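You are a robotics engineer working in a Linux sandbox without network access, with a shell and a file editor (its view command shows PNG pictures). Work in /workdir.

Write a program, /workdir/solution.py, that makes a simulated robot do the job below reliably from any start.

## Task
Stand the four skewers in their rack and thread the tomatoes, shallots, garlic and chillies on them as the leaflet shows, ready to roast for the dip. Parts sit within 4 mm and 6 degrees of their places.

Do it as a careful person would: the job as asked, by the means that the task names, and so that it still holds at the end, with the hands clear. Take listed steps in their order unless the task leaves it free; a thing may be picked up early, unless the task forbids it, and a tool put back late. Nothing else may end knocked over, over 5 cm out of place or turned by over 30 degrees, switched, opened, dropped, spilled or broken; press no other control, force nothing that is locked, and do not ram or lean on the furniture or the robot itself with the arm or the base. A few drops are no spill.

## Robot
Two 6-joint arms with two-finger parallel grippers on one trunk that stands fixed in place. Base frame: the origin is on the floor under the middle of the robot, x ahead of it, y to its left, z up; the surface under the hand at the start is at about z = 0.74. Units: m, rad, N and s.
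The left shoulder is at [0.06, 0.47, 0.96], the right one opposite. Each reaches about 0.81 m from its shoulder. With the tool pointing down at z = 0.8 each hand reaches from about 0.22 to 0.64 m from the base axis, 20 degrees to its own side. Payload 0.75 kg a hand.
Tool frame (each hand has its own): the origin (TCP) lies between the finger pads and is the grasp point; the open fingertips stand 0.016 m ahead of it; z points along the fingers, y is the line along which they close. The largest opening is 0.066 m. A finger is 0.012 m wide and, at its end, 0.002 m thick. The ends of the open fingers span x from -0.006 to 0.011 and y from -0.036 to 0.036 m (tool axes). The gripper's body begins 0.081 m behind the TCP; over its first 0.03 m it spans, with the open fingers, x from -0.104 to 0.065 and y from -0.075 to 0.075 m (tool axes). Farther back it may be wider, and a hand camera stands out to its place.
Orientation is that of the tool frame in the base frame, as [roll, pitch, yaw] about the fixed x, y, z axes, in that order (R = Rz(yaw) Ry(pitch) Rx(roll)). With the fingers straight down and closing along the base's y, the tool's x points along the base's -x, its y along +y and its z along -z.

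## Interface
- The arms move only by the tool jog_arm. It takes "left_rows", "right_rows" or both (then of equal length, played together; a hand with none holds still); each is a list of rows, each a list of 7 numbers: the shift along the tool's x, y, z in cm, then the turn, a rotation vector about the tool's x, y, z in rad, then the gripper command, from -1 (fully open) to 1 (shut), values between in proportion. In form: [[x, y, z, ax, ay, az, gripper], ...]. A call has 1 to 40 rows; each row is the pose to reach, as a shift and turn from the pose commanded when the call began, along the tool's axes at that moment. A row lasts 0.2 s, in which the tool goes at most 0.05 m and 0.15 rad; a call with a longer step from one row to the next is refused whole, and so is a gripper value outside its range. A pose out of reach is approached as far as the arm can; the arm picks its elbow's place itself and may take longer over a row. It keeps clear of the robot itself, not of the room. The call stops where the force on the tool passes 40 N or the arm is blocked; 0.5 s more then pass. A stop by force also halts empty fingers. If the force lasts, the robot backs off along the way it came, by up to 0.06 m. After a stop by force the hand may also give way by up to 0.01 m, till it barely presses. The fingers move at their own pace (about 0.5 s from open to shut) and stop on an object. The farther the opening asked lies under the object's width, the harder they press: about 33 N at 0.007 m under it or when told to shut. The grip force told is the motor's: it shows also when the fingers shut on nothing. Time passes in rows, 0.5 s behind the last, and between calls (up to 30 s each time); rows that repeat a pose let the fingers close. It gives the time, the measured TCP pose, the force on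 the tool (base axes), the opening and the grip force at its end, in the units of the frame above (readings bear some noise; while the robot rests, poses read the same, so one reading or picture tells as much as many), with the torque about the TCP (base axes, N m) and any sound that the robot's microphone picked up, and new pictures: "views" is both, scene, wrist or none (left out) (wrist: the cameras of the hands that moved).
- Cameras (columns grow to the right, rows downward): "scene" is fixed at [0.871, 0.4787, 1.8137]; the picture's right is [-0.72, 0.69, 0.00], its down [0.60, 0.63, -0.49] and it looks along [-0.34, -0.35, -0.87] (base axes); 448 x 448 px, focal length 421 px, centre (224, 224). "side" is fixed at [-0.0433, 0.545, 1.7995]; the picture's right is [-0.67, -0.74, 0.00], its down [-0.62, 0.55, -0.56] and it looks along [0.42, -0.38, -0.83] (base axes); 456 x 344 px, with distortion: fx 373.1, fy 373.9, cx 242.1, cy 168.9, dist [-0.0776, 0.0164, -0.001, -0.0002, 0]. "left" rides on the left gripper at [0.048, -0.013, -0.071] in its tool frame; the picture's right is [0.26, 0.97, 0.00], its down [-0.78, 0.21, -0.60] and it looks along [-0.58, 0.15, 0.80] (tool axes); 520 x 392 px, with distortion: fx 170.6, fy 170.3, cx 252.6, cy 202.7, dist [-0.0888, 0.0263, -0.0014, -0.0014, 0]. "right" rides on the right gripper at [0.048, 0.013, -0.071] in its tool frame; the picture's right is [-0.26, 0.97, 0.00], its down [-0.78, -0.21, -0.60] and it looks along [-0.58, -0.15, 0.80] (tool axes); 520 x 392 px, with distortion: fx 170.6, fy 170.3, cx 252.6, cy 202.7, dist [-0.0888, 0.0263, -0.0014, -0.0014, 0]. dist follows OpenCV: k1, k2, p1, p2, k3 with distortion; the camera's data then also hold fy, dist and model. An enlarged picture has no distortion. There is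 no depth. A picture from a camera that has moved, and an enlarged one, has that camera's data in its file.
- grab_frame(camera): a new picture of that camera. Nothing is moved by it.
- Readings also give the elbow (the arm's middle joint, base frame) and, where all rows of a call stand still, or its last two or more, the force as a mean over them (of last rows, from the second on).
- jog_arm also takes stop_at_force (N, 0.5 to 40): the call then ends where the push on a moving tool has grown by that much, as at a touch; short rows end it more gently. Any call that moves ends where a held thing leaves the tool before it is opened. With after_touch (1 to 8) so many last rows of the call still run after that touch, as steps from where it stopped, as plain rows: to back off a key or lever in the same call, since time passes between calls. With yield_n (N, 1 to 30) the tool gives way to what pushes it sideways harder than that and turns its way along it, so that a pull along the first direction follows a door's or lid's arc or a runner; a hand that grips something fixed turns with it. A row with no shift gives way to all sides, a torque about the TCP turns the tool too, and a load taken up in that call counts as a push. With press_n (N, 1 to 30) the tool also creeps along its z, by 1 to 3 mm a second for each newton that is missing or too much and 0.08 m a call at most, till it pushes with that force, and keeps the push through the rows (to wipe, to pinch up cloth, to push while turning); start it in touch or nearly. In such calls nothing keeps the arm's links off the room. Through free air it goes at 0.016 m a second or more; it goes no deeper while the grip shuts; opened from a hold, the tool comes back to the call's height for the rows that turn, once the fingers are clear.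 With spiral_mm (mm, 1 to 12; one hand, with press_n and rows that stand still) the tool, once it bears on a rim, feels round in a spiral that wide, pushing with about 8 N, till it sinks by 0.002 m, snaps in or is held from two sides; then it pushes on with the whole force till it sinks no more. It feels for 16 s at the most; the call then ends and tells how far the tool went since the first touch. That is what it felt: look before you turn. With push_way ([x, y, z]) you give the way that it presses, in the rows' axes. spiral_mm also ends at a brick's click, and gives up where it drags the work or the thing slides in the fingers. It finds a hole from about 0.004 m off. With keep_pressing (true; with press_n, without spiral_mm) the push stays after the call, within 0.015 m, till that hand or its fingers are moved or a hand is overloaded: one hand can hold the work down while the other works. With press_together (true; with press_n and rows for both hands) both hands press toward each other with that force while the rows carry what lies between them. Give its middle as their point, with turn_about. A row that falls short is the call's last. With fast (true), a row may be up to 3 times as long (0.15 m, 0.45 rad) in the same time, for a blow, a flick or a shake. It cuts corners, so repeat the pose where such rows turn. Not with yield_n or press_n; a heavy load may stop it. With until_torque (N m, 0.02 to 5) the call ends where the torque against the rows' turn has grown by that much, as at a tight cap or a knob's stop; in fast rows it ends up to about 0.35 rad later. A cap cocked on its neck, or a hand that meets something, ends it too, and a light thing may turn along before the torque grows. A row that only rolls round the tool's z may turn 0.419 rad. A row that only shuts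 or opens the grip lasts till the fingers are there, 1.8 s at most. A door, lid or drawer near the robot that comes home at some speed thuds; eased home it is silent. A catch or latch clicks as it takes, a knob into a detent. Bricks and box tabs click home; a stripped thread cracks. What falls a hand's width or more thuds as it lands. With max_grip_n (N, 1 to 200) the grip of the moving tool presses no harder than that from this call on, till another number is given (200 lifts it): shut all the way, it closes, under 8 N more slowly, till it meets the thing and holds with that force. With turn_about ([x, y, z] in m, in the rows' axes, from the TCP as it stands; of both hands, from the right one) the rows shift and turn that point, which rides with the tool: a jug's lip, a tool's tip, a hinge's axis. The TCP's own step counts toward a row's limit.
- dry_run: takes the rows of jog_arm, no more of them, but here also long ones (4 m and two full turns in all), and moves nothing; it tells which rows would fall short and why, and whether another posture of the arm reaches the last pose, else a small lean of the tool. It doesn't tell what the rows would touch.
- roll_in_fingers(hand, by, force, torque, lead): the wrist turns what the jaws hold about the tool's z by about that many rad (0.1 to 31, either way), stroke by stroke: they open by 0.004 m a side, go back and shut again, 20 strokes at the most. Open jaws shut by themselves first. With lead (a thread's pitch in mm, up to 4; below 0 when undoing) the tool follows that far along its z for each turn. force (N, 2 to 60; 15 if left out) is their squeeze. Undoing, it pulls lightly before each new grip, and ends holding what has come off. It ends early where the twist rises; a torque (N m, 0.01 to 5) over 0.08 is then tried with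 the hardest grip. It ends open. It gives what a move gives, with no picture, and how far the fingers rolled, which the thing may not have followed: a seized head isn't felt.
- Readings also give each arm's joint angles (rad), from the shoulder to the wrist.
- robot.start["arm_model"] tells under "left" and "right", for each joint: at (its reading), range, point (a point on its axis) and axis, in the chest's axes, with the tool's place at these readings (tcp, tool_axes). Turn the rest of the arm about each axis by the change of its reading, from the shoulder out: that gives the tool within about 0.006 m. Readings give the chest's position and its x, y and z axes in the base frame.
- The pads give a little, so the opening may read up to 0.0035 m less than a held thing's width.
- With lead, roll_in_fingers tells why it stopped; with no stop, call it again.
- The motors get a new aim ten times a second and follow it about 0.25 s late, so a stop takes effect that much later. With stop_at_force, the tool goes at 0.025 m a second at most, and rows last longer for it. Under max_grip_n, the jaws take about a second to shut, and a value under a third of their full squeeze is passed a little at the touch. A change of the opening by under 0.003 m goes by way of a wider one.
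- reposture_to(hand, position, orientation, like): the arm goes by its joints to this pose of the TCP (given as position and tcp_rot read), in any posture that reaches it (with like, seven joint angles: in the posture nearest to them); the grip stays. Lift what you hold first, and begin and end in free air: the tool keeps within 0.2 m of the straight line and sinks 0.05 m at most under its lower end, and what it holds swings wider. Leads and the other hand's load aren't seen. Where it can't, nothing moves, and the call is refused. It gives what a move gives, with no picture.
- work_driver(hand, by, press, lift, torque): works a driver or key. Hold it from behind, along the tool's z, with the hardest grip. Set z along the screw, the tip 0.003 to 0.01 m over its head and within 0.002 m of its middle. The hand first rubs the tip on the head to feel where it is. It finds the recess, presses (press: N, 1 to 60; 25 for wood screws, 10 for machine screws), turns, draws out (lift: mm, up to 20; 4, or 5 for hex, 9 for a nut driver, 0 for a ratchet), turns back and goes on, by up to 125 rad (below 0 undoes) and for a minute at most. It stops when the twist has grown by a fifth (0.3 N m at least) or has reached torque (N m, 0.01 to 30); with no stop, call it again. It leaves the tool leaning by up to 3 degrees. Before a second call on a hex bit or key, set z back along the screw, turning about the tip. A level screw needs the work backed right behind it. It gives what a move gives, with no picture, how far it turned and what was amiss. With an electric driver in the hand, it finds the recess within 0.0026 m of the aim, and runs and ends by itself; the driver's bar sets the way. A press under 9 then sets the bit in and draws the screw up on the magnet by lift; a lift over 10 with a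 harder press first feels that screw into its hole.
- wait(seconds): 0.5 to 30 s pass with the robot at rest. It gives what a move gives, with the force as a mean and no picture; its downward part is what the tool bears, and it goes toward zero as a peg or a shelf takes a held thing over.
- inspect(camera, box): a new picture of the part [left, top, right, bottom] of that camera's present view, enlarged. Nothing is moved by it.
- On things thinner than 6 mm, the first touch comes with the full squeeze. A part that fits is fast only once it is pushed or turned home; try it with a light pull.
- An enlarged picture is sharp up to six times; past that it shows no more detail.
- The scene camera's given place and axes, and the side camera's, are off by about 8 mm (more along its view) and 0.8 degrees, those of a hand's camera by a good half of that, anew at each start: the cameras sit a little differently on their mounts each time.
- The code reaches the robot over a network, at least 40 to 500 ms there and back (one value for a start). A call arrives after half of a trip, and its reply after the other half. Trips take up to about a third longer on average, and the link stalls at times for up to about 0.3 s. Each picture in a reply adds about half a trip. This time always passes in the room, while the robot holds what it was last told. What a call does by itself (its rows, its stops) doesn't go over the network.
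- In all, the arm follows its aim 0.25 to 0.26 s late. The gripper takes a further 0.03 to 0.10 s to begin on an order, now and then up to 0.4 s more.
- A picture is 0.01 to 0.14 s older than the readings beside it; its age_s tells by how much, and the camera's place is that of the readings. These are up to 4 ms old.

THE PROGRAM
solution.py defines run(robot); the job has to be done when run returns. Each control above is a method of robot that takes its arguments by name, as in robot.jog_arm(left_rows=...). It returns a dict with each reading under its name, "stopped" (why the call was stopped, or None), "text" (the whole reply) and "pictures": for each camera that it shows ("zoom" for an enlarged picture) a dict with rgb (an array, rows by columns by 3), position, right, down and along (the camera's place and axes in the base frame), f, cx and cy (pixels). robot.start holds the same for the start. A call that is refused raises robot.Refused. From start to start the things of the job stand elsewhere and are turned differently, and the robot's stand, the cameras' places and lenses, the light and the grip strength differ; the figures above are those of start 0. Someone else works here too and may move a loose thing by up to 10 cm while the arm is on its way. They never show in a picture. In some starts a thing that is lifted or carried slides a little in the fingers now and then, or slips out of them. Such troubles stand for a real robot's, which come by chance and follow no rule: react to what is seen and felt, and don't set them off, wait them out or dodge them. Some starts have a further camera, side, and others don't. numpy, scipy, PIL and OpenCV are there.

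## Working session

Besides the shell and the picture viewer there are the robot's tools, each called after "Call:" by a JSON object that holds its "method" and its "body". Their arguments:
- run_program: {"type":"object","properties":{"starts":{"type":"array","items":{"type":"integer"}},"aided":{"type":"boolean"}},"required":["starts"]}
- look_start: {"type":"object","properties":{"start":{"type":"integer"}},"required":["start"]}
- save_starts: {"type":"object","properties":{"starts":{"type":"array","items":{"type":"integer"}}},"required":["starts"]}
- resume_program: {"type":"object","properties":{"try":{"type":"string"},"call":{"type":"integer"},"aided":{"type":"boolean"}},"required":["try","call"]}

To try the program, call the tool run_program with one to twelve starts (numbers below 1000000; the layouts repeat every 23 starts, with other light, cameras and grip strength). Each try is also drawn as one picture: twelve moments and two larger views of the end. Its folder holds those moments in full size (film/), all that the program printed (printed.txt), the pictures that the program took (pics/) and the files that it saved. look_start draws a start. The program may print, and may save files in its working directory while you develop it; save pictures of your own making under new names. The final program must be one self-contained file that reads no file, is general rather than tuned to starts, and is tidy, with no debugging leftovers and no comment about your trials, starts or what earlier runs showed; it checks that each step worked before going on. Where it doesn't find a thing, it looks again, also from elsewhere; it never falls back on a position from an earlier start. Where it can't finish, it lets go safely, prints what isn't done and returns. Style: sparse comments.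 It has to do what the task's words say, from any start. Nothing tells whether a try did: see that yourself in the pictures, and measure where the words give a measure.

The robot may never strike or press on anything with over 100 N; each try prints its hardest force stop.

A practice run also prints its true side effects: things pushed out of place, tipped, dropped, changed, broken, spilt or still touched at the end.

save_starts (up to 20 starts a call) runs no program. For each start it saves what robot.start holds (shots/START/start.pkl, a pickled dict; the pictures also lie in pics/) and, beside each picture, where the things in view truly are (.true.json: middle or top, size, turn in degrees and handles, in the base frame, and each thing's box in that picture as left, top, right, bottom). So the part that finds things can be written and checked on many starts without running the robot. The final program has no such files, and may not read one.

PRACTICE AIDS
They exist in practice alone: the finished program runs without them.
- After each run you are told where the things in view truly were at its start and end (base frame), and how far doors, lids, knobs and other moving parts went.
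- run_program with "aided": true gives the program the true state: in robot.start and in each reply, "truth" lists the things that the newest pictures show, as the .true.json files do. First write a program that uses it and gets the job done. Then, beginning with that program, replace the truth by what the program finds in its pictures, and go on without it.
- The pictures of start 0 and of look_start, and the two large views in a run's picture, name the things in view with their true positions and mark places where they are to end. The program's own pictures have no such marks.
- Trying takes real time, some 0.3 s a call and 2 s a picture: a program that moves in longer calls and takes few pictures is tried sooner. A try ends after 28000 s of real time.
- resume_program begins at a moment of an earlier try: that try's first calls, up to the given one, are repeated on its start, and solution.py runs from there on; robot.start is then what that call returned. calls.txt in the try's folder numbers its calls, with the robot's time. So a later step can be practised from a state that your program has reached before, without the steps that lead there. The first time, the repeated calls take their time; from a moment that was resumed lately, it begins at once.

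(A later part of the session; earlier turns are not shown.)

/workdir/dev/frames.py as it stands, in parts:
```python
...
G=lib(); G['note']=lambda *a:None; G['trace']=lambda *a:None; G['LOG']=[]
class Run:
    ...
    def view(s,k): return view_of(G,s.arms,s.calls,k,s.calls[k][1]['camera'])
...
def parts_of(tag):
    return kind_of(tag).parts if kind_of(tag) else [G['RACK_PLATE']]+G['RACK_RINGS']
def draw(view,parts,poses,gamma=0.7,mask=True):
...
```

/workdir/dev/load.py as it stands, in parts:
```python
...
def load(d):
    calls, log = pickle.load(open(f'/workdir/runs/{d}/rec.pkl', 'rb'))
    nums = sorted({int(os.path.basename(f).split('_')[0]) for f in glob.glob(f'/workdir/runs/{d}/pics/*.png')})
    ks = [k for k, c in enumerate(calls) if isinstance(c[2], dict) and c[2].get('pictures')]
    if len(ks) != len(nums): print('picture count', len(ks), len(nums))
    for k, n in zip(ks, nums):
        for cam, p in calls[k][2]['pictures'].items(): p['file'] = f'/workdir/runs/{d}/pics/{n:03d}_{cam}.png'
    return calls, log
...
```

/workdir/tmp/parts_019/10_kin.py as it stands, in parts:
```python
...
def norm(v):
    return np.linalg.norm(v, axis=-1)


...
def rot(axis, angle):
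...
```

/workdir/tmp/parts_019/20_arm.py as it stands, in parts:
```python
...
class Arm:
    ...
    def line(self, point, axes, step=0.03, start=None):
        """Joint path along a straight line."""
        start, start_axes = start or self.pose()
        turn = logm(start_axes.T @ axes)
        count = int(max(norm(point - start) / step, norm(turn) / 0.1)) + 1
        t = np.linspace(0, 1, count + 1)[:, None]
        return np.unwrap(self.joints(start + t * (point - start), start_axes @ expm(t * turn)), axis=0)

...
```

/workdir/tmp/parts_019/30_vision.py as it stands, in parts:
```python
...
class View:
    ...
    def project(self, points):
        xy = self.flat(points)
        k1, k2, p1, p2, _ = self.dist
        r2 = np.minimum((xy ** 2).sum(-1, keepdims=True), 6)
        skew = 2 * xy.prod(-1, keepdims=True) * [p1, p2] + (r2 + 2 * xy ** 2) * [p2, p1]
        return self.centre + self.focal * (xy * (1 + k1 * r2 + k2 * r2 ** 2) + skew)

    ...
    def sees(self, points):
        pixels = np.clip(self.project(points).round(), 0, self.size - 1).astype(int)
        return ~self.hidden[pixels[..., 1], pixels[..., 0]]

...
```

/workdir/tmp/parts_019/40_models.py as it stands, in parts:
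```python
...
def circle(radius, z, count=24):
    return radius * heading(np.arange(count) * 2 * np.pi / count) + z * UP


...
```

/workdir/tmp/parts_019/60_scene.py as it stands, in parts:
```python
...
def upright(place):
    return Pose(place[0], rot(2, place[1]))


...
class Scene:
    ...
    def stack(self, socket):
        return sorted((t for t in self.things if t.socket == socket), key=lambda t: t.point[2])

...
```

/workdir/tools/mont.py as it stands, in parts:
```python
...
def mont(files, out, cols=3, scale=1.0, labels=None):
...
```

```bash
cd /workdir && cat parts/30_vision.py; cat dev/frames.py dev/replay.py dev/rec.py
```

```text
def picture_axes(picture):
    u, _, v = np.linalg.svd(np.c_[picture['right'], picture['down'], picture['along']])
    return u @ v


def ramp(x, low, high):
    return np.clip((x - low) / (high - low), 0, 1)


def chroma(rgb, white):
    """Redness and yellowness against grey."""
    logs = np.log(rgb + 10)
    return logs[..., 0] - logs[..., 1] - white[0], logs[..., 1] - logs[..., 2] - white[1]


def slopes(rgb):
    """How fast light and colour change along the rows."""
    channels = rgb @ np.array([[1 / 3, 1.2, 0], [1 / 3, -1.2, 1.8], [1 / 3, 0, -1.8]], np.float32)
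    return norm(np.gradient(channels, axis=1))


def is_red(a, b, light):
    return ramp(a - np.maximum(b - 0.35, 0), 0.4, 0.75) * ramp(b, -0.13, -0.03)


def is_purple(a, b, light):
    return ramp(a, 0.2, 0.42) * ramp(b, -0.03, -0.12)


def is_cream(a, b, light):
    return ramp(b, 0.05, 0.12) * ramp(b, 0.4, 0.28) * ramp(a, 0.3, 0.2) * ramp(a, -0.03, 0.03)


def is_green(a, b, light):
    return ramp(a, -0.05, -0.15)


def is_wood(a, b, light):
    return ramp(b, 0.22, 0.38) * ramp(a, 0.75, 0.55) * ramp(a, 0.0, 0.12)


def is_brown(a, b, light):
    return ramp(a, 0.1, 0.22) * ramp(b, 0.15, 0.3)


def is_grey(a, b, light):
    return ramp(np.hypot(a, b), 0.25, 0.1)


def is_darker(a, b, light):
    low, high = light.min(-1, keepdims=True), light.max(-1, keepdims=True)
    return ramp(light, high + 1, low) * is_grey(a, b, light)


BLADE = np.array([[9, 0, 15], [-3, 0, 15], [9, 2.5, 15], [-3, 2.5, 15],
                  [13, 4, -44], [-18, 4, -44], [16, 29, -33], [-13, 29, -33]]) / 1000
KNUCKLE = np.array([[x, y, z] for x in (22, -21)
                    for y, z in ((4, -44), (30, -38), (38, -42), (23, -75), (8, -75))]) / 1000


def fingers(width):
    return [(piece + [0, width / 2, 0]) * [1, side, 1] for side in (1, -1) for piece in (BLADE, KNUCKLE)]


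class View:
    """A picture of a hand camera with its calibrated place."""

    def __init__(self, arm, picture):
        self.arm, self.q, self.width = arm, arm.q, arm.width
        self.rgb = picture['rgb']
        self.size = np.array(self.rgb.shape[1::-1])
        self.focal = np.array([picture['f'], picture.get('fy', picture['f'])])
        self.centre = np.array([picture['cx'], picture['cy']]) - 0.5
        self.dist = np.array(picture.get('dist', np.zeros(5)), float)
        self.place()

    def place(self):
        self.tool = point, axes = self.arm.pose(self.q)
        eye, eye_axes = self.arm.eye()
        self.point, self.axes = point + axes @ eye, axes @ eye_axes
        self.__dict__.pop('hidden', None)

    @cached_property
    def smooth(self):
        return cv2.GaussianBlur(self.rgb.astype(np.float32), (0, 0), 0.6 if self.focal[0] < 300 else 1.0)

    @cached_property
    def grain(self):
        """The slope that noise alone gives."""
        return np.percentile(slopes(self.smooth[::4]), 40) + 0.05

    @cached_property
    def hidden(self):
        """Mask of the fingers and the picture's border."""
        mask = self.shadow([self.tool[0] + piece @ self.tool[1].T for piece in fingers(self.width)])
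        mask[:2] = mask[-2:] = mask[:, :2] = mask[:, -2:] = True
        return mask

    def shadow(self, bodies):
        mask = np.zeros(self.size[::-1], np.uint8)
        for body in bodies:
            outline = self.project(silhouette(self, body, 100)[0])
            cv2.fillPoly(mask, [np.clip(outline, -3000, 3000).round().astype(np.int32)], 1)
        reach = 2 * int(self.focal[0] / 130 + 1) + 1
        return cv2.dilate(mask, np.ones((reach, reach), np.uint8)) > 0

    def without(self, bodies):
        """The same picture with these convex bodies masked as well."""
        view = copy(self)
        view.smooth, view.grain, view.hidden = self.smooth, self.grain, self.hidden | self.shadow(bodies)
        return view

    def in_tool(self):
        """The same picture with its place given in the tool frame."""
        view = self.without([])
        view.point, view.axes = self.arm.eye()
        return view

    def flat(self, points):
        local = (points - self.point) @ self.axes
        return np.clip(local[..., :2] / np.maximum(local[..., 2:], 0.002), -20, 20)

    def project(self, points):
        xy = self.flat(points)
        k1, k2, p1, p2, _ = self.dist
        r2 = np.minimum((xy ** 2).sum(-1, keepdims=True), 6)
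        skew = 2 * xy.prod(-1, keepdims=True) * [p1, p2] + (r2 + 2 * xy ** 2) * [p2, p1]
        return self.centre + self.focal * (xy * (1 + k1 * r2 + k2 * r2 ** 2) + skew)

    def rays(self, pixels):
        """Directions in the camera frame."""
        seen = ((np.asarray(pixels, float) - self.centre) / self.focal).reshape(-1, 1, 2)
        xy = cv2.undistortPointsIter(seen, np.eye(3), self.dist, None, None, (cv2.TERM_CRITERIA_COUNT, 25, 0))
        return unit(np.c_[xy[:, 0], np.ones(len(xy))])

    def at_height(self, rays, z):
        world = rays @ self.axes.T
        return self.point + world * ((z - self.point[2]) / np.minimum(world[..., 2], -1e-3))[..., None]

    def sees(self, points):
        pixels = np.clip(self.project(points).round(), 0, self.size - 1).astype(int)
        return ~self.hidden[pixels[..., 1], pixels[..., 0]]

    def sample(self, pixels):
        pixels = pixels.astype(np.float32)
        return cv2.remap(self.smooth, pixels[..., 0], pixels[..., 1], cv2.INTER_LINEAR,
                         borderMode=cv2.BORDER_REPLICATE)


def silhouette(view, points, count):
    """Points along the outline of a convex body, and the outline's direction there."""
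    rays = points - view.point
    axes = max((view.axes, rot(1, np.pi)), key=lambda axes: (unit(rays) @ axes[:, 2]).min())
    depth = np.maximum(rays @ axes[:, 2:], 0.002)
    flat = rays @ axes[:, :2] / depth
    ring = cv2.convexHull(flat.astype(np.float32), returnPoints=False)[:, 0]
    ring = np.r_[ring, ring[0]]
    length = np.r_[0, np.cumsum(norm(np.diff(flat[ring], axis=0)))]
    at = (np.arange(count) + 0.5) / count * length[-1]
    k = np.clip(np.searchsorted(length, at) - 1, 0, len(ring) - 2)
    t = ((at - length[k]) / (length[k + 1] - length[k] + 1e-12))[:, None]
    first, second = points[ring[k]], points[ring[k + 1]]
    near, far = depth[ring[k]], depth[ring[k + 1]]
    t = t * near / (t * near + (1 - t) * far)
    return first + t * (second - first), (second - first) / (norm(second - first)[:, None] + 1e-12)


def find_edges(view, pixels, normals, reach, colour, rim):
    """Offsets and strengths of the likeliest edges across an outline; its colour may fade over rim pixels."""
    near, spread = (2, 1) if view.focal[0] < 300 else (3, 2)
    inset = near + rim
    steps = np.arange(-reach - inset, reach + inset + 1)
    across = pixels[:, None] + normals[:, None] * steps[:, None]
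    rgb = np.mean([view.sample(across + k * normals[:, None, ::-1] * [1, -1]) for k in (-spread, 0, spread)], 0)

    def shifted(values, by):
        return values[:, inset + by:len(steps) - inset + by]

    light, slope = rgb.mean(-1), slopes(rgb)
    before, here, after = (shifted(slope, k) for k in (-1, 0, 1))
    contrast = here / (shifted(light, 0) + 25)
    strength = contrast / (contrast + 0.02) * ramp(here / view.grain, 1.2, 3) * (here >= before) * (here > after)
    if colour:
        like = colour(*chroma(rgb, view.arm.white), light)
        inside = np.max([shifted(like, -near - k) * (1 - 0.3 * k / (rim + 1)) for k in range(rim + 1)], 0)
        strength *= (0.25 + 0.75 * inside) * (1 - 0.5 * shifted(like, near))
    offsets = steps[inset:-inset] + 0.5 * (before - after) / np.minimum(before + after - 2 * here, -1e-6)
    best = np.argsort(-strength, axis=1)[:, :5]
    return np.take_along_axis(offsets, best, 1), np.take_along_axis(strength, best, 1)


Part = namedtuple('Part', 'points colour count behind facing', defaults=[None, None])
Fit = namedtuple('Fit', 'point axes score count scores size', defaults=[1.0])


def measure(views, parts, point, axes, pivot, sigma):
    """Edges near a model's outline: their offsets in metres and how these change with the pose."""
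    found = []
    for view in views:
        for number, part in enumerate(parts):
            points, along = silhouette(view, point + part.points @ axes.T, part.count)
            keep = view.sees(points)
            if part.facing is not None:
                keep &= unit(view.point - points) @ axes @ part.facing > 0.15
            if part.behind is not None:
                cover = cv2.convexHull(view.flat(point + part.behind @ axes.T).astype(np.float32))
                keep &= [cv2.pointPolygonTest(cover, p, True) < -0.005 for p in view.flat(points).tolist()]
            if keep.sum() < 2:
                continue
            points, along = points[keep], along[keep]
            pixels = view.project(points)
            flow = np.stack([view.project(points + 1e-5 * e) - pixels for e in np.eye(3)], -1) / 1e-5
            tangent = np.einsum('kij,kj->ki', flow, along)
            normals = tangent[:, ::-1] * [1, -1] / (norm(tangent)[:, None] + 1e-9)
            push = np.einsum('ki,kij->kj', normals, flow)
            pixel = 1 / (norm(push) + 1e-9)
            lever = points - point - axes @ pivot
            jacobian = np.c_[push, np.cross(lever, push), (lever * push).sum(-1)] * pixel[:, None]
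            reach = int(np.clip((2.5 * norm(jacobian * sigma) / pixel).max() + 3, 4, 90))
            offsets, strengths = find_edges(view, pixels, normals, reach, part.colour,
                                            int(min(0.0025 / np.median(pixel), 14)))
            found.append((jacobian, offsets * pixel[:, None], strengths, np.maximum(0.7 * pixel, 0.0003),
                          np.full(len(points), number)))
    return [np.concatenate(column) for column in zip(*found)]


def fit(views, parts, point, axes, sigma, rounds=3, pivot=np.zeros(3), size=1.0):
    """Fits a model's outline to the pictures. sigma: how far it may be shifted, turned about pivot and scaled."""
    sigma = np.r_[sigma, 1e-5][:7]
    trials = np.random.default_rng(0).normal(size=(400, 7))
    trials[0] = 0
    total, search = np.zeros(7), sigma
    result = nothing = Fit(point, axes, 0.0, 0, np.zeros(len(parts)), size)
    for turn in range(rounds):
        edges = measure(views, parts, result.point, result.axes * result.size, pivot, search)
        if not edges or len(edges[0]) < 8:
            return nothing
        jacobian, offsets, strengths, noise, numbers = edges
        step, scale, loose = np.zeros(7), 1.0, norm(jacobian * search)
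        for _ in range(3 if turn < rounds - 1 else 0):
            steps = step + trials * search * scale
            gaps = (steps @ jacobian.T)[..., None] - offsets
            width = (noise + 0.25 * scale * loose)[:, None]
            scores = (strengths / (1 + (gaps / width) ** 2)).max(-1).mean(-1)
            step = steps[np.argmax(scores - 0.004 * (((total + steps) / sigma) ** 2).sum(-1))]
            scale *= 0.4
        for widen in (2.5, 2, 1.5, 1, 1):
            gaps = offsets - (jacobian @ step)[:, None]
            match = strengths / (1 + (gaps / (widen * noise[:, None])) ** 2) ** 2
            pick = np.arange(len(gaps)), match.argmax(1)
            weight = match[pick] / noise ** 2
            normal = (jacobian.T * weight) @ jacobian + np.diag(1 / sigma ** 2)
            step = np.linalg.solve(normal, (jacobian.T * weight) @ offsets[pick] - total / sigma ** 2)
        total += step
        good = (ramp(strengths, 0.08, 0.25) * (np.abs(gaps) < 1.5 * noise[:, None])).max(1)
        scores = (np.bincount(numbers, good, len(parts)) + 1) / (np.bincount(numbers, None, len(parts)) + 1)
        turned = expm(step[3:6]) @ result.axes
        result = Fit(result.point + step[:3] + (result.axes - turned) @ pivot, turned,
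                     good.mean(), len(good), scores, result.size + step[6])
        search = 0.3 * search
    return result


def blobs(view, colour):
    """Patches of a colour: direction, angular radius, length over width and yellowness of each."""
    a, b = chroma(view.smooth, view.arm.white)
    mask = ((colour(a, b, None) > 0.5) & (view.smooth.max(-1) > 45) & ~view.hidden).astype(np.uint8)
    mask = cv2.morphologyEx(mask, cv2.MORPH_CLOSE, np.ones((3, 3), np.uint8))
    edge = cv2.dilate(view.hidden.astype(np.uint8), np.ones((3, 3), np.uint8))
    found = []
    for outline in cv2.findContours(mask, cv2.RETR_EXTERNAL, cv2.CHAIN_APPROX_NONE)[0]:
        outline = outline[:, 0]
        if len(outline) < 10 or edge[outline[:, 1], outline[:, 0]].any():
            continue
        rays = view.rays(outline)
        middle = unit(rays.mean(0))
        across = unit(np.cross(middle, [0, 1, 0]))
        plane = np.array([across, np.cross(middle, across)])
        flat = (rays @ plane.T / (rays @ middle)[:, None]).astype(np.float32)
        m = cv2.moments(cv2.convexHull(flat) * 1000)
        if m['m00'] < 1:
            continue
        low, high = np.linalg.eigvalsh([[m['mu20'], m['mu11']], [m['mu11'], m['mu02']]])
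        ray = unit(middle + np.array([m['m10'], m['m01']]) / m['m00'] / 1000 @ plane)
        found.append((ray, np.sqrt(m['m00'] / np.pi) / 1000, np.sqrt(high / max(low, 1e-9)),
                      np.median(b[outline[:, 1], outline[:, 0]])))
    return found
"""Rebuilds the views of a recorded run with the current parts; draws traced fits: frames.py RUN k1 k2 ..."""
import sys; sys.path.insert(0,'/workdir/dev'); sys.path.insert(0,'/workdir/tools')
from load import *; from mont import mont
G=lib(); G['note']=lambda *a:None; G['trace']=lambda *a:None; G['LOG']=[]
class Run:
    def __init__(s,d):
        s.d=d; s.calls,s.log=load(d); rb=Fake(s.calls)
        s.arms={k:G['Arm'](rb,k) for k in ('left','right')}
        cal=[l for l in s.log if l[0]=='cal'][0]; s.cal=cal
        for a,e in zip(s.arms.values(),cal[1]): a.errors=e
        for side,a in s.arms.items():
            ks=[k for k,c in enumerate(s.calls) if c[0]=='grab_frame' and c[1]['camera']==side][:14]
            a.white=G['grey_point']([s.view(k) for k in ks])
        s.traces=[(l[1],l[0],G['Fit'](*l[2]),G['Pose'](*l[3][:2])) for l in s.log if l[0]!='cal' and len(l)==4]
    def view(s,k): return view_of(G,s.arms,s.calls,k,s.calls[k][1]['camera'])
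    def frame(s,t):
        v=s.view(t[0]); return v.in_tool() if t[1].startswith('load') else v
def kind_of(tag):
    return {k.name:k for k in (*G['KINDS'],G['SKEWER'])}.get(tag.split()[-1])
def parts_of(tag):
    return kind_of(tag).parts if kind_of(tag) else [G['RACK_PLATE']]+G['RACK_RINGS']
def draw(view,parts,poses,gamma=0.7,mask=True):
    im=((view.rgb[...,::-1]/255.)**gamma*255).astype(np.uint8).copy()
    if mask: cv2.drawContours(im,cv2.findContours(view.hidden.astype(np.uint8),cv2.RETR_LIST,cv2.CHAIN_APPROX_NONE)[0],-1,(255,128,0),1)
    for pose,c in zip(poses[::-1],((0,255,0),(0,255,255))):
        for part in parts:
            if part.facing is not None and (view.point-pose[0])@pose[1]@part.facing<0: continue
            for u in view.project(G['silhouette'](view,pose[0]+part.points@pose[1].T,part.count)[0]):
                if np.abs(u).max()<2000: cv2.circle(im,tuple((u*8).round().astype(int)),8,c,-1,cv2.LINE_AA,3)
    return im
def show(run,ks,out='/workdir/tmp/a.png',cols=3,scale=1.0):
    ims=[];names=[]
    for k in ks:
        ts=[t for t in run.traces if t[0]==k]
        if ts:
            t=ts[-1]; ims.append(draw(run.frame(t),parts_of(t[1]),[t[2]])); names.append('%d %s %.2f'%(k,t[1],t[2].score))
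        else: ims.append(draw(run.view(k),[],[])); names.append(str(k))
    mont(ims,out,cols,scale,names)
def why(view,parts,pose):
    """green: good edge; red: none near; blue: near but weak"""
    im=draw(view,[],[])
    for part in parts:
        pts,along=G['silhouette'](view,pose[0]+part.points@pose[1].T,part.count); keep=view.sees(pts)
        if part.behind is not None:
            cover=cv2.convexHull(view.flat(pose[0]+part.behind@pose[1].T).astype(np.float32))
            keep&=[cv2.pointPolygonTest(cover,p,True)<-0.005 for p in view.flat(pts).tolist()]
        e=G['measure']([view],[part],pose[0],pose[1],np.zeros(3),np.array([3e-4]*3+[0]*4))
        if not e: continue
        near=np.abs(e[1])<1.5*e[3][:,None]; st=(e[2]*near).max(1)
        for u,s in zip(view.project(pts[keep]),st):
            cv2.circle(im,tuple((u*8).round().astype(int)),14,(0,255,0) if s>0.2 else (255,100,0) if s>0.03 else (0,0,255),-1,cv2.LINE_AA,3)
    return im
if __name__=='__main__': show(Run(sys.argv[1]),[int(a) for a in sys.argv[2:]])
"""Replays a recorded run against the current parts (or the run's own solution) and draws the fits."""
import sys; sys.path.insert(0,'/workdir/dev'); sys.path.insert(0,'/workdir/tools')
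from load import *; from mont import mont
class Stop(BaseException): pass
class Replay:
    replay=True
    class Refused(Exception): pass
    def __init__(s,d,until):
        s.calls,s.log=load(d); s.k=0; s.until=until
        s.start=dict(s.calls[0][2]); s.start['pictures']={c:picture(s.calls,0,c) for c in ('left','right')}
    def __getattr__(s,name):
        def f(**kw):
            s.k+=1
            if s.k>=len(s.calls) or s.k>s.until: raise Stop
            fr=sys._getframe(1); asked=[]
            while fr: asked.append(fr.f_code.co_name); fr=fr.f_back
            while True:
                n,kw0,r=s.calls[s.k]; by=kw0.get('_by')
                if ('settle' in by and 'settle' not in asked) if by else (n=='jog_arm' and name!=n):
                    for a in s.job[0].arms: a.read(r)
                    s.k+=1
                elif ('settle' in asked and 'settle' not in by) if by else (name=='jog_arm' and name!=n):
                    s.k-=1; return s.last
                else: break
            if n=='jog_arm': s.last=r
            if n!=name: print('diverged at',s.k,n,name); raise Stop
            if isinstance(r,str): raise s.Refused(r)
            r=dict(r)
            if r.get('pictures'): r['pictures']={c:picture(s.calls,s.k,c) for c in r['pictures']}
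            return r
        return f
def draw(G,view,parts,poses,gamma=0.7):
    im=((view.rgb[...,::-1]/255.)**gamma*255).astype(np.uint8).copy()
    cv2.drawContours(im,cv2.findContours(view.hidden.astype(np.uint8),cv2.RETR_LIST,cv2.CHAIN_APPROX_NONE)[0],-1,(255,128,0),1)
    for pose,c in zip(poses,((0,255,255),(0,255,0))):
        for part in parts:
            for u in view.project(G['silhouette'](view,pose[0]+part.points@pose[1].T,part.count)[0]):
                if np.abs(u).max()<2000: cv2.circle(im,tuple((u*8).round().astype(int)),8,c,-1,cv2.LINE_AA,3)
    return im
def replay(d,until=10**9,own=True,patch=None):
    G={'__name__':'sol'}
    src=open(f'/workdir/runs/{d}/solution.py').read() if own else open('/workdir/solution.py').read()
    exec(compile(src,'sol','exec'),G); rb=Replay(d,until); F=[]; fit=G['fit']; trace=G['trace']; last=[None]
    def fit2(views,parts,*a,**k):
        last[0]=(views,parts); return fit(views,parts,*a,**k)
    def trace2(tag,result,before):
        trace(tag,result,before); F.append((rb.k,tag,*last[0],before,result))
    G['fit']=fit2; G['trace']=trace2; J=rb.job=[]; init=G['Job'].__init__
    def init2(s,r): J.append(s); init(s,r)
    G['Job'].__init__=init2
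    if patch: patch(G)
    try: G['run'](rb)
    except Stop: pass
    G['fit']=fit
    return G,J[0],F,rb
def show(G,F,ks,out='/workdir/tmp/a.png',cols=3):
    sel=[f for f in F if f[0] in ks]
    mont([draw(G,f[2][0],f[3],(f[4],f[5])) for f in sel],out,cols,1.0,['%d %s %.2f'%(f[0],f[1],f[5].score) for f in sel])
if __name__=='__main__':
    ks=[int(a) for a in sys.argv[2:]]; G,job,F,rb=replay(sys.argv[1],max(ks)); show(G,F,ks)


# ---- dev only ----
import pickle as _pk, traceback as _tb
LOG = []
TEXT = []
def _fmt(x):
    if isinstance(x, (float, np.floating)): return '%.3g' % x if abs(x) < 1 else '%.1f' % x
    if isinstance(x, np.ndarray): return '[' + ' '.join(_fmt(float(v)) if np.abs(x).max() < 1 else '%.1f' % v for v in x.ravel()) + ']'
    return str(x)
def note(*a):
    TEXT.append('%d ' % (len(_REC[0].calls) - 1) + ' '.join(_fmt(x) for x in a))
def trace(tag, result, before):
    note('    ~' + tag, '%.2f/%d' % (result.score, result.count), '(%s) x%.3f' % (' '.join('%.1f' % v for v in result.scores[:2]), result.size), np.round((result.point - before[0]) * 1000, 1) + 0.0, np.round(np.degrees(logm(result.axes @ before[1].T)), 1) + 0.0)
    LOG.append((tag, len(_REC[0].calls) - 1, tuple(result), tuple(before)))
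def audit(thing):
    truth = next((c[2]['truth'] for c in _REC[0].calls[::-1] if isinstance(c[2], dict) and c[2].get('truth')), [])
    c = thing.point + (0.081 * thing.pose.axes[:, 2] if thing.kind is SKEWER else 0)
    ts = [t for t in truth if thing.kind.name in t['name'] and 'rack' not in t['name'] and norm(np.array(t['centre']) - c) < 0.03]
    if ts:
        t = min(ts, key=lambda t: norm(np.array(t['centre']) - c))
        TEXT[-1] += ' | vs true %s yaw %.0f tilt %.0f/%d' % (np.round((c - t['centre']) * 1000).astype(int), np.degrees(wrap(yaw_of(thing.pose.axes) - rad(t['yaw']), thing.kind.period or 1e-9)), np.degrees(np.arccos(min(thing.pose.axes[2, 2], 1))), t['tilt'])
def _strip(r):
    if not isinstance(r, dict): return r
    o = dict(r)
    if o.get('pictures'): o['pictures'] = {k: {a: b for a, b in v.items() if a != 'rgb'} for k, v in o['pictures'].items()}
    return o
def _by():
    import sys
    f = sys._getframe(2); n = []
    while f and len(n) < 7: n.append(f.f_code.co_name); f = f.f_back
    return n
class _Rec:
    def __init__(s, robot):
        s._r = robot; s.start = robot.start; s.Refused = robot.Refused; s.calls = [('start', {}, _strip(robot.start))]
    def __getattr__(s, name):
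        f = getattr(s._r, name)
        def g(**kw):
            try: r = f(**kw)
            except s.Refused as e:
                s.calls.append((name, kw, 'refused: %s' % e)); raise
            s.calls.append((name, dict(kw, _by=_by()), _strip(r))); return r
        return g
def _plain(x):
    if isinstance(x, (tuple, list)): return [_plain(v) for v in x]
    return x
_run = run
_REC = [None]
def run(robot):
    rec = _REC[0] = _Rec(robot)
    try: _run(rec)
    except Exception:
        TEXT.append(_tb.format_exc()); print(_tb.format_exc()[-300:])
    finally:
        if not getattr(robot, 'replay', None) is True:
            _pk.dump((rec.calls, _plain(LOG)), open('rec.pkl', 'wb')); open('log.txt', 'w').write('\n'.join(TEXT) + '\n')
```

```bash
cd /workdir && cat dev/lg.sh; cat dev/load.py | head -50; ls runs | tail -15; ls runs/019_start3 | head -20; dev/lg.sh 019_start3 755 800 170
```

```text
#!/bin/sh
# lg.sh RUN FROM TO
awk -v a=$2 -v b=$3 '$1>=a && $1<=b' runs/$1/log.txt | sed 's/  */ /g; s/0\.0\b/0/g' | cut -c1-${4:-150}
import pickle, cv2, numpy as np, glob, os
np.set_printoptions(precision=4, suppress=True, linewidth=200)
def load(d):
    calls, log = pickle.load(open(f'/workdir/runs/{d}/rec.pkl', 'rb'))
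    nums = sorted({int(os.path.basename(f).split('_')[0]) for f in glob.glob(f'/workdir/runs/{d}/pics/*.png')})
    ks = [k for k, c in enumerate(calls) if isinstance(c[2], dict) and c[2].get('pictures')]
    if len(ks) != len(nums): print('picture count', len(ks), len(nums))
    for k, n in zip(ks, nums):
        for cam, p in calls[k][2]['pictures'].items(): p['file'] = f'/workdir/runs/{d}/pics/{n:03d}_{cam}.png'
    return calls, log
def picture(calls, k, cam=None):
    ps = calls[k][2]['pictures']; cam = cam or list(ps)[0]
    p = dict(ps[cam]); p['rgb'] = cv2.imread(p['file'])[..., ::-1].copy(); return p
def lib(*names):
    g={}
    for f in sorted(glob.glob('/workdir/parts/*.py')):
        if not names or os.path.basename(f)[:2] in names: exec(compile(open(f).read(),f,'exec'),g)
    return g
class Fake:
    def __init__(s,calls):
        s.start=dict(calls[0][2]); s.start['pictures']={c:picture(calls,0,c) for c in ('left','right')}
def view_of(G,arms,calls,k,side):
    a=arms[side]
    j=k
    while side+'_grip_width' not in calls[j][2]: j-=1
    a.read(calls[j][2]); return G['View'](a,picture(calls,k))
017_start8
017_start9
018_start0
019_start10
019_start11
019_start12
019_start13
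019_start15
019_start16
019_start2
019_start3
019_start6
019_start7
019_start8
019_start9
calls.txt
film
film.png
log.txt
pics
printed.txt
rec.pkl
solution.py
755 ~load chilli 0.91/58 (1.0 0.9) x1.003 [0 0 0] [0.2 0.1 0]
755 entered [0.569 0.095 -0.428] 0.108
758 ~pierced skewer 0.93/50 (0.9) x1.000 [0.4 0.6 -0.2] [0.4 0.1 0]
758 down 0 [-0.978 -0.00169 -0.0624] [0.13 -0.102 0.152]
763 ~rack 1.00/58 (1.0 1.0) x1.000 [0.3 0.5 0.6] [0 0 0.1]
763 ~on chilli 0.92/90 (1.0 1.0) x0.999 [-1.7 -0.5 -0.1] [0.2 0.3 -0.5]
763 review chilli [-1.7 -0.5 -0.1] -0.546 False
763 chilli [0.295 -0.348 0.752] 1 right [20 0] False 12.6 1219.4
765 ~spot chilli 0.93/92 (1.0 1.0) x1.001 [-1.0 0.1 0.3] [-0.9 0.2 -0.3]
767 ~spot chilli 0.94/88 (1.0 1.0) x0.999 [-0.2 -0.2 0] [0 0.1 0.1]
771 shut 0.031 19.4 26.2 [0.9 -1.4 -0.1]
773 chilli [0.293 -0.348 0.753] 1 right [10 0] False 7.8 1236.9
775 ~spot chilli 0.92/85 (1.0 1.0) x0.999 [3.9 1.9 0.2] [0.4 0.6 5.4]
777 ~spot chilli 0.93/89 (1.0 1.0) x1.000 [0.1 0.2 0] [0 0.1 0.4]
781 shut 0.0998 18.6 18.9 [1.8 0.1 -0.2]
782 ~grasp chilli 0.83/71 (1.0 0.9) x1.010 [1.6 1.0 -0.1] [0.1 -0.9 10.6]
784 TROUBLE the right hand lost its load
788 found chilli [0.298 -0.339 0.75]
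788 chilli [0.298 -0.339 0.75] 1 right [0 10] False 5.3 1265.3
792 ~tipped chilli 0.80/155 (0.8 1.0) x1.001 [-0.8 -1.2 -0.7] [128.6 -18.7 -122.3]
792 ~spot chilli 0.80/155 (0.8 1.0) x1.001 [-2.3 1.3 0.9] [61.7 -78.3 -66.8]
792 chilli [0.296 -0.338 0.751] 1 right [180 0] False 24.6 1278.4
797 ~tipped chilli 0.84/155 (0.8 1.0) x1.007 [-0.9 -1.0 -0.9] [132.3 -17.8 -117.2]
797 ~spot chilli 0.84/155 (0.8 1.0) x1.007 [0 0 0.6] [-0.3 -0.7 0.4]
799 ~spot chilli 0.71/79 (0.8 0.7) x0.991 [0.8 0.7 0] [0 0 -0.8]
```

```bash
cd /workdir; ls shots | head -30; python3 -c "
import json,glob
f=sorted(glob.glob('shots/3/pics/*scene*.true.json'))[0]
for t in json.load(open(f)) if isinstance(json.load(open(f)),list) else json.load(open(f)).get('things',[]): print({k:v for k,v in t.items() if k!='box'})
" | cut -c1-220
```

```text
0
1
10
11
12
13
14
15
16
17
18
19
2
3
4
5
6
7
8
9
{'name': 'skewer rack', 'centre': [0.507, 0.032, 0.756], 'size': [0.29, 0.09, 0.032], 'yaw': -90.0, 'tilt': 0, 'foot_top_z': [0.74, 0.772]}
{'name': 'skewer', 'centre': [0.519, -0.221, 0.826], 'size': [0.024, 0.024, 0.162], 'yaw': -93.0, 'tilt': 0, 'foot_top_z': [0.745, 0.907]}
{'name': 'skewer', 'centre': [0.516, -0.281, 0.826], 'size': [0.024, 0.024, 0.162], 'yaw': -93.0, 'tilt': 0, 'foot_top_z': [0.745, 0.907]}
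{'name': 'skewer', 'centre': [0.513, -0.341, 0.826], 'size': [0.024, 0.024, 0.162], 'yaw': -93.0, 'tilt': 0, 'foot_top_z': [0.745, 0.907]}
{'name': 'skewer', 'centre': [0.51, -0.401, 0.826], 'size': [0.024, 0.024, 0.162], 'yaw': -93.0, 'tilt': 0, 'foot_top_z': [0.745, 0.907]}
{'name': 'small tomato', 'centre': [0.587, 0.385, 0.761], 'size': [0.04, 0.04, 0.033], 'yaw': -38.0, 'tilt': 0, 'foot_top_z': [0.745, 0.778]}
{'name': 'small tomato', 'centre': [0.335, 0.344, 0.761], 'size': [0.04, 0.04, 0.033], 'yaw': 33.0, 'tilt': 0, 'foot_top_z': [0.745, 0.778]}
{'name': 'small tomato', 'centre': [0.55, 0.262, 0.762], 'size': [0.04, 0.04, 0.033], 'yaw': 116.0, 'tilt': 0, 'foot_top_z': [0.745, 0.778]}
{'name': 'small tomato', 'centre': [0.52, 0.52, 0.758], 'size': [0.04, 0.04, 0.033], 'yaw': 45.0, 'tilt': 10, 'foot_top_z': [0.736, 0.779]}
{'name': 'shallot', 'centre': [0.429, 0.182, 0.753], 'size': [0.031, 0.028, 0.027], 'yaw': -94.0, 'tilt': 0, 'foot_top_z': [0.74, 0.767]}
{'name': 'shallot', 'centre': [0.364, 0.185, 0.753], 'size': [0.031, 0.028, 0.027], 'yaw': 5.0, 'tilt': 0, 'foot_top_z': [0.74, 0.767]}
{'name': 'shallot', 'centre': [0.721, 0.298, 0.753], 'size': [0.031, 0.028, 0.027], 'yaw': 121.0, 'tilt': 0, 'foot_top_z': [0.74, 0.767]}
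{'name': 'shallot', 'centre': [0.613, 0.068, 0.753], 'size': [0.031, 0.028, 0.027], 'yaw': 122.0, 'tilt': 0, 'foot_top_z': [0.74, 0.767]}
{'name': 'garlic clove', 'centre': [0.332, 0.417, 0.753], 'size': [0.034, 0.02, 0.017], 'yaw': 147.0, 'tilt': 0, 'foot_top_z': [0.745, 0.762]}
{'name': 'garlic clove', 'centre': [0.659, 0.455, 0.748], 'size': [0.034, 0.02, 0.017], 'yaw': 177.0, 'tilt': 0, 'foot_top_z': [0.74, 0.757]}
{'name': 'garlic clove', 'centre': [0.416, 0.562, 0.748], 'size': [0.034, 0.02, 0.017], 'yaw': 82.0, 'tilt': 0, 'foot_top_z': [0.74, 0.757]}
```

```bash
cd /workdir && cat > tmp/t40.py <<'E'
import sys; sys.path.insert(0,'/workdir/dev')
from frames import *
import pickle
def survey_views(r):
    ks=[k for k,c in enumerate(r.calls) if c[0]=='grab_frame'][:29]
    return [r.view(k) for k in ks]
cases={'019_start3':[775,777],'019_start6':[596],'019_start8':[110,113],'019_start10':[925],'019_start15':[584],'019_start16':[930],'019_start2':[697],'019_start9':[591]}
ims=[];names=[]
for d,ks in cases.items():
    r=Run(d); vs=survey_views(r); board,tray=G['find_trays'](vs)
    print(d,board,tray)
    for k0 in ks[:1]:
        t=min((t for t in r.traces if t[1].startswith('spot')),key=lambda t:abs(t[0]-k0)); v=r.view(t[0])
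        im=draw(v,parts_of(t[1]),[t[2]])
        for pl in (board,tray):
            for inset,z,c in ((0,0.012,(0,0,255)),(0.004,0.012,(255,0,255))):
                x,y=G['TRAY_SIZE']/2-inset
                s=np.linspace(-1,1,300)
                pts=np.r_[np.c_[s*x,0*s+y],np.c_[s*x,0*s-y],np.c_[0*s+x,s*y],np.c_[0*s-x,s*y]]
                pts=G['moved'](np.c_[pts,np.full(len(pts),z)],G['upright'](pl))
                for u in v.project(pts[(pts-v.point)@v.axes[:,2]>0.01]):
                    if np.abs(u).max()<2000: cv2.circle(im,tuple((u*8).round().astype(int)),8,c,-1,cv2.LINE_AA,3)
        ims.append(im); names.append('%s %d %s'%(d[4:],t[0],t[1]))
mont(ims,'tmp/a.png',4,0.75,names)
E
python3 tmp/t40.py
```

```text
019_start3 Place(point=array([ 0.45 , -0.311,  0.74 ]), yaw=np.float64(-0.06981317007977318)) Place(point=array([0.465, 0.37 , 0.74 ]), yaw=np.float64(0.0))
019_start6 Place(point=array([ 0.513, -0.281,  0.74 ]), yaw=np.float64(-0.03490658503988659)) Place(point=array([0.504, 0.373, 0.74 ]), yaw=np.float64(0.0))
019_start8 Place(point=array([ 0.459, -0.173,  0.74 ]), yaw=np.float64(0.0)) Place(point=array([0.459, 0.469, 0.74 ]), yaw=np.float64(0.0))
019_start10 Place(point=array([ 0.555, -0.302,  0.74 ]), yaw=np.float64(-0.10471975511965978)) Place(point=array([0.546, 0.334, 0.74 ]), yaw=np.float64(0.0))
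019_start15 Place(point=array([ 0.48 , -0.323,  0.74 ]), yaw=np.float64(-0.03490658503988659)) Place(point=array([0.462, 0.322, 0.74 ]), yaw=np.float64(0.0))
019_start16 Place(point=array([ 0.468, -0.209,  0.74 ]), yaw=np.float64(0.17453292519943295)) Place(point=array([0.456, 0.466, 0.74 ]), yaw=np.float64(0.0))
019_start2 Place(point=array([ 0.483, -0.308,  0.74 ]), yaw=np.float64(0.13962634015954636)) Place(point=array([0.456, 0.328, 0.74 ]), yaw=np.float64(0.03490658503988659))
019_start9 Place(point=array([ 0.453, -0.272,  0.74 ]), yaw=np.float64(0.0)) Place(point=array([0.456, 0.37 , 0.74 ]), yaw=np.float64(0.0))
```

View /workdir/tmp/a.png

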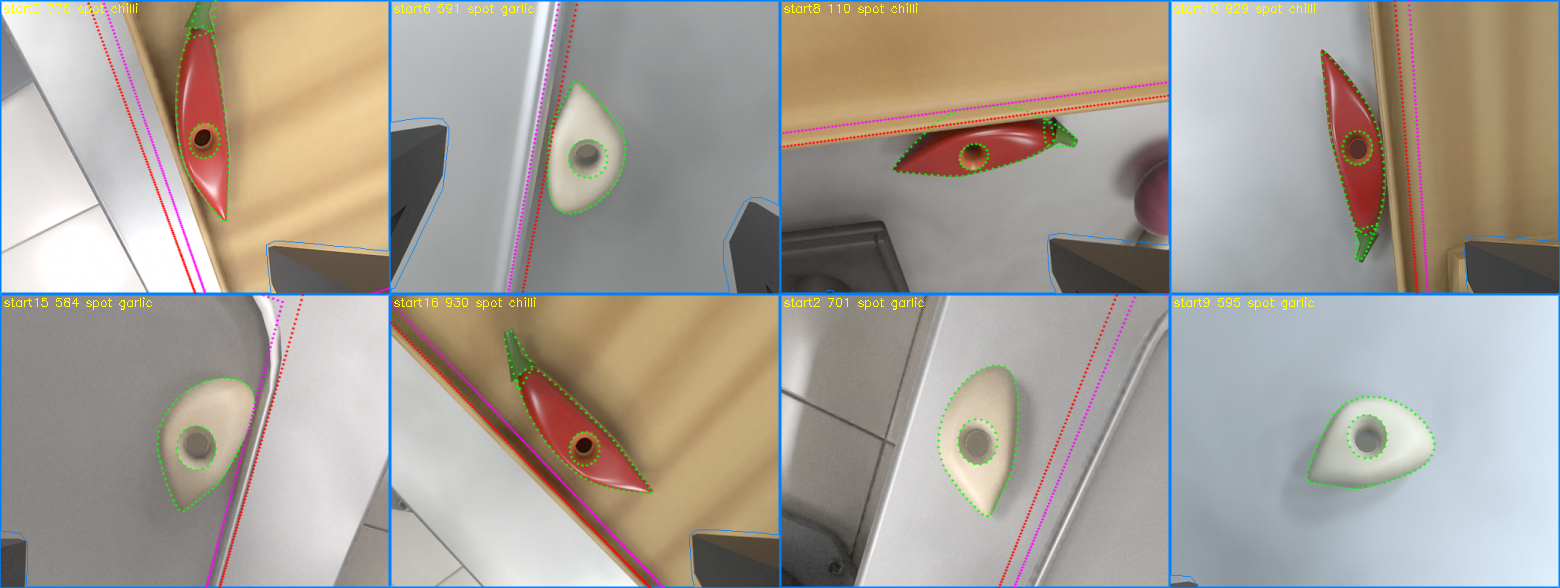

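```bash
cd /workdir && cat > tmp/t41.py <<'E'
import glob,re,collections,numpy as np
W=collections.defaultdict(list)
for f in sorted(glob.glob('runs/019_*/log.txt')):
    L=[l.split() for l in open(f) if l.strip()]
    kind=None
    for i,l in enumerate(L):
        if len(l)>1 and l[1] in('tomato','shallot','garlic','chilli','skewer'): kind=l[1]
        if len(l)>1 and l[1]=='shut':
            nxt=L[i+1]; after=' '.join(' '.join(x[1:3]) for x in L[i+1:i+3])
            st='firm' if 'grasp' in nxt[1] else 'other'
            if 'TROUBLE' in after: st+='-T'
            W[kind,st].append((float(l[3]),float(l[4]),f[9:-8]+':'+l[0]))
for k in sorted(W):
    a=np.array([w[0] for w in W[k]])
    print(k,len(a),np.percentile(a,[0,5,50,95,100]).round(1), [w for w in W[k] if k[1]!='firm' and k[0]!='skewer'][:14] if k[1]!='firm' else sorted(W[k])[-4:])
E
python3 tmp/t41.py
```

```text
('chilli', 'firm') 78 [14.3 15.1 15.5 16.4 18.2] [(16.7, 17.6, 'start3:840'), (17.3, 15.8, 'start16:1022'), (17.5, 15.8, 'start16:968'), (18.2, 18.9, 'start8:975')]
('chilli', 'firm-T') 23 [14.3 14.4 14.4 18.6 19.1] [(19.1, 17.6, 'start16:949'), (16.5, 15.8, 'start16:993'), (18.6, 18.9, 'start3:781'), (14.4, 15.8, 'start3:805'), (14.4, 17.6, 'start3:887'), (16.0, 15.8, 'start3:908'), (14.4, 18.9, 'start3:1033'), (14.4, 18.9, 'start3:1054'), (14.4, 18.9, 'start3:1075'), (14.4, 18.9, 'start3:1094'), (17.5, 17.6, 'start3:1109'), (14.4, 15.8, 'start3:1137'), (14.4, 15.8, 'start3:1152'), (17.1, 15.8, 'start3:1167')]
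('chilli', 'other') 7 [14.1 14.3 16.7 20.5 21. ] [(19.3, 26.2, 'start10:911'), (19.4, 26.2, 'start3:771'), (16.7, 40.5, 'start3:866'), (15.6, 27.4, 'start3:950'), (14.8, 20.6, 'start3:1123'), (14.1, 30.0, 'start3:1346'), (21.0, 27.4, 'start8:128')]
('chilli', 'other-T') 10 [ 0.   8.5 19.2 21.6 22.7] [(19.4, 15.8, 'start10:925'), (19.4, 15.8, 'start10:936'), (0.0, 30.0, 'start3:1383'), (22.7, 18.9, 'start8:117'), (20.3, 15.8, 'start8:145'), (19.2, 15.8, 'start8:157'), (19.2, 15.8, 'start8:169'), (18.9, 15.8, 'start8:180'), (18.9, 15.8, 'start8:193'), (18.9, 15.8, 'start8:204')]
('garlic', 'firm') 62 [16.7 17.5 19.2 20.5 23.1] [(20.5, 20.4, 'start6:678'), (20.9, 20.4, 'start6:720'), (21.1, 20.7, 'start15:919'), (23.1, 20.4, 'start13:685')]
('garlic', 'firm-T') 5 [19.1 19.1 22.4 24.5 24.5] [(19.1, 20.7, 'start10:676'), (19.1, 20.7, 'start10:687'), (24.5, 22.5, 'start15:590'), (24.5, 22.5, 'start15:705'), (22.4, 20.7, 'start6:596')]
('garlic', 'other') 20 [19.  19.1 20.6 21.4 21.4] [(19.1, 31.6, 'start10:666'), (19.0, 31.6, 'start15:638'), (20.7, 25.6, 'start15:941'), (20.7, 25.6, 'start15:957'), (21.1, 25.6, 'start15:973'), (21.1, 25.6, 'start15:1096'), (20.7, 25.6, 'start15:1111'), (21.4, 25.6, 'start15:1126'), (21.4, 25.6, 'start15:1141'), (21.1, 25.6, 'start15:1157'), (20.7, 25.6, 'start15:1172'), (21.4, 25.6, 'start15:1187'), (20.3, 25.6, 'start8:845'), (20.6, 25.6, 'start8:859')]
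('garlic', 'other-T') 1 [6.1 6.1 6.1 6.1 6.1] [(6.1, 31.6, 'start15:620')]
('shallot', 'firm') 60 [26.2 26.5 29.4 30.5 32.9] [(30.5, 30.9, 'start11:413'), (30.5, 30.9, 'start11:446'), (30.5, 30.9, 'start13:568'), (32.9, 30.4, 'start16:567')]
('skewer', 'other') 44 [2.2 2.4 2.6 2.7 2.7] []
('tomato', 'firm') 52 [35.7 35.9 36.5 37.8 38.8] [(37.7, 39.9, 'start11:347'), (38.0, 39.8, 'start13:295'), (38.0, 39.9, 'start13:261'), (38.8, 40.0, 'start13:330')]
('tomato', 'firm-T') 1 [36.9 36.9 36.9 36.9 36.9] [(36.9, 40.0, 'start13:366')]
```

```bash
cd /workdir && cat > tmp/t42.py <<'E'
import sys; sys.path.insert(0,'/workdir/dev')
from frames import *
import pickle,time
globals().update({k:G[k] for k in ('Part','slab','fit','upright','TRAY_SIZE','TRAY_RIM','yaw_of','is_wood','rot')})
def survey_views(r):
    ks=[k for k,c in enumerate(r.calls) if c[0]=='grab_frame'][:29]
    return [r.view(k) for k in ks]
ims=[];names=[]
for d in ('019_start3','019_start2'):
    r=Run(d); vs=survey_views(r); places=G['find_trays'](vs)
    for pl in places:
        # plan view at high resolution around a corner
        c=G['moved'](np.array([[-0.17,-0.13,0.012]]),upright(pl))[0]
        v=min(vs,key=lambda v:np.linalg.norm(v.point-c)+10*(not v.sees(c)))
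        s=np.arange(-0.05,0.07,0.0003)
        P=np.stack(np.meshgrid(s-0.17,s-0.13,[0.012],indexing='ij'),-1)[:,:,0]@rot(2,pl.yaw).T+pl.point
        im=cv2.remap(v.rgb,*v.project(P).astype(np.float32).transpose(2,0,1),cv2.INTER_CUBIC)[...,::-1].copy()
        cv2.line(im,(167,0),(167,30),(0,0,255)); cv2.line(im,(0,167),(30,167),(0,0,255))
        ims.append(im); names.append(d[4:]+' %.2f'%np.linalg.norm(v.point-c))
mont(ims,'tmp/a.png',4,1.0,names)
E
python3 tmp/t42.py
```

```text
(no output)
```

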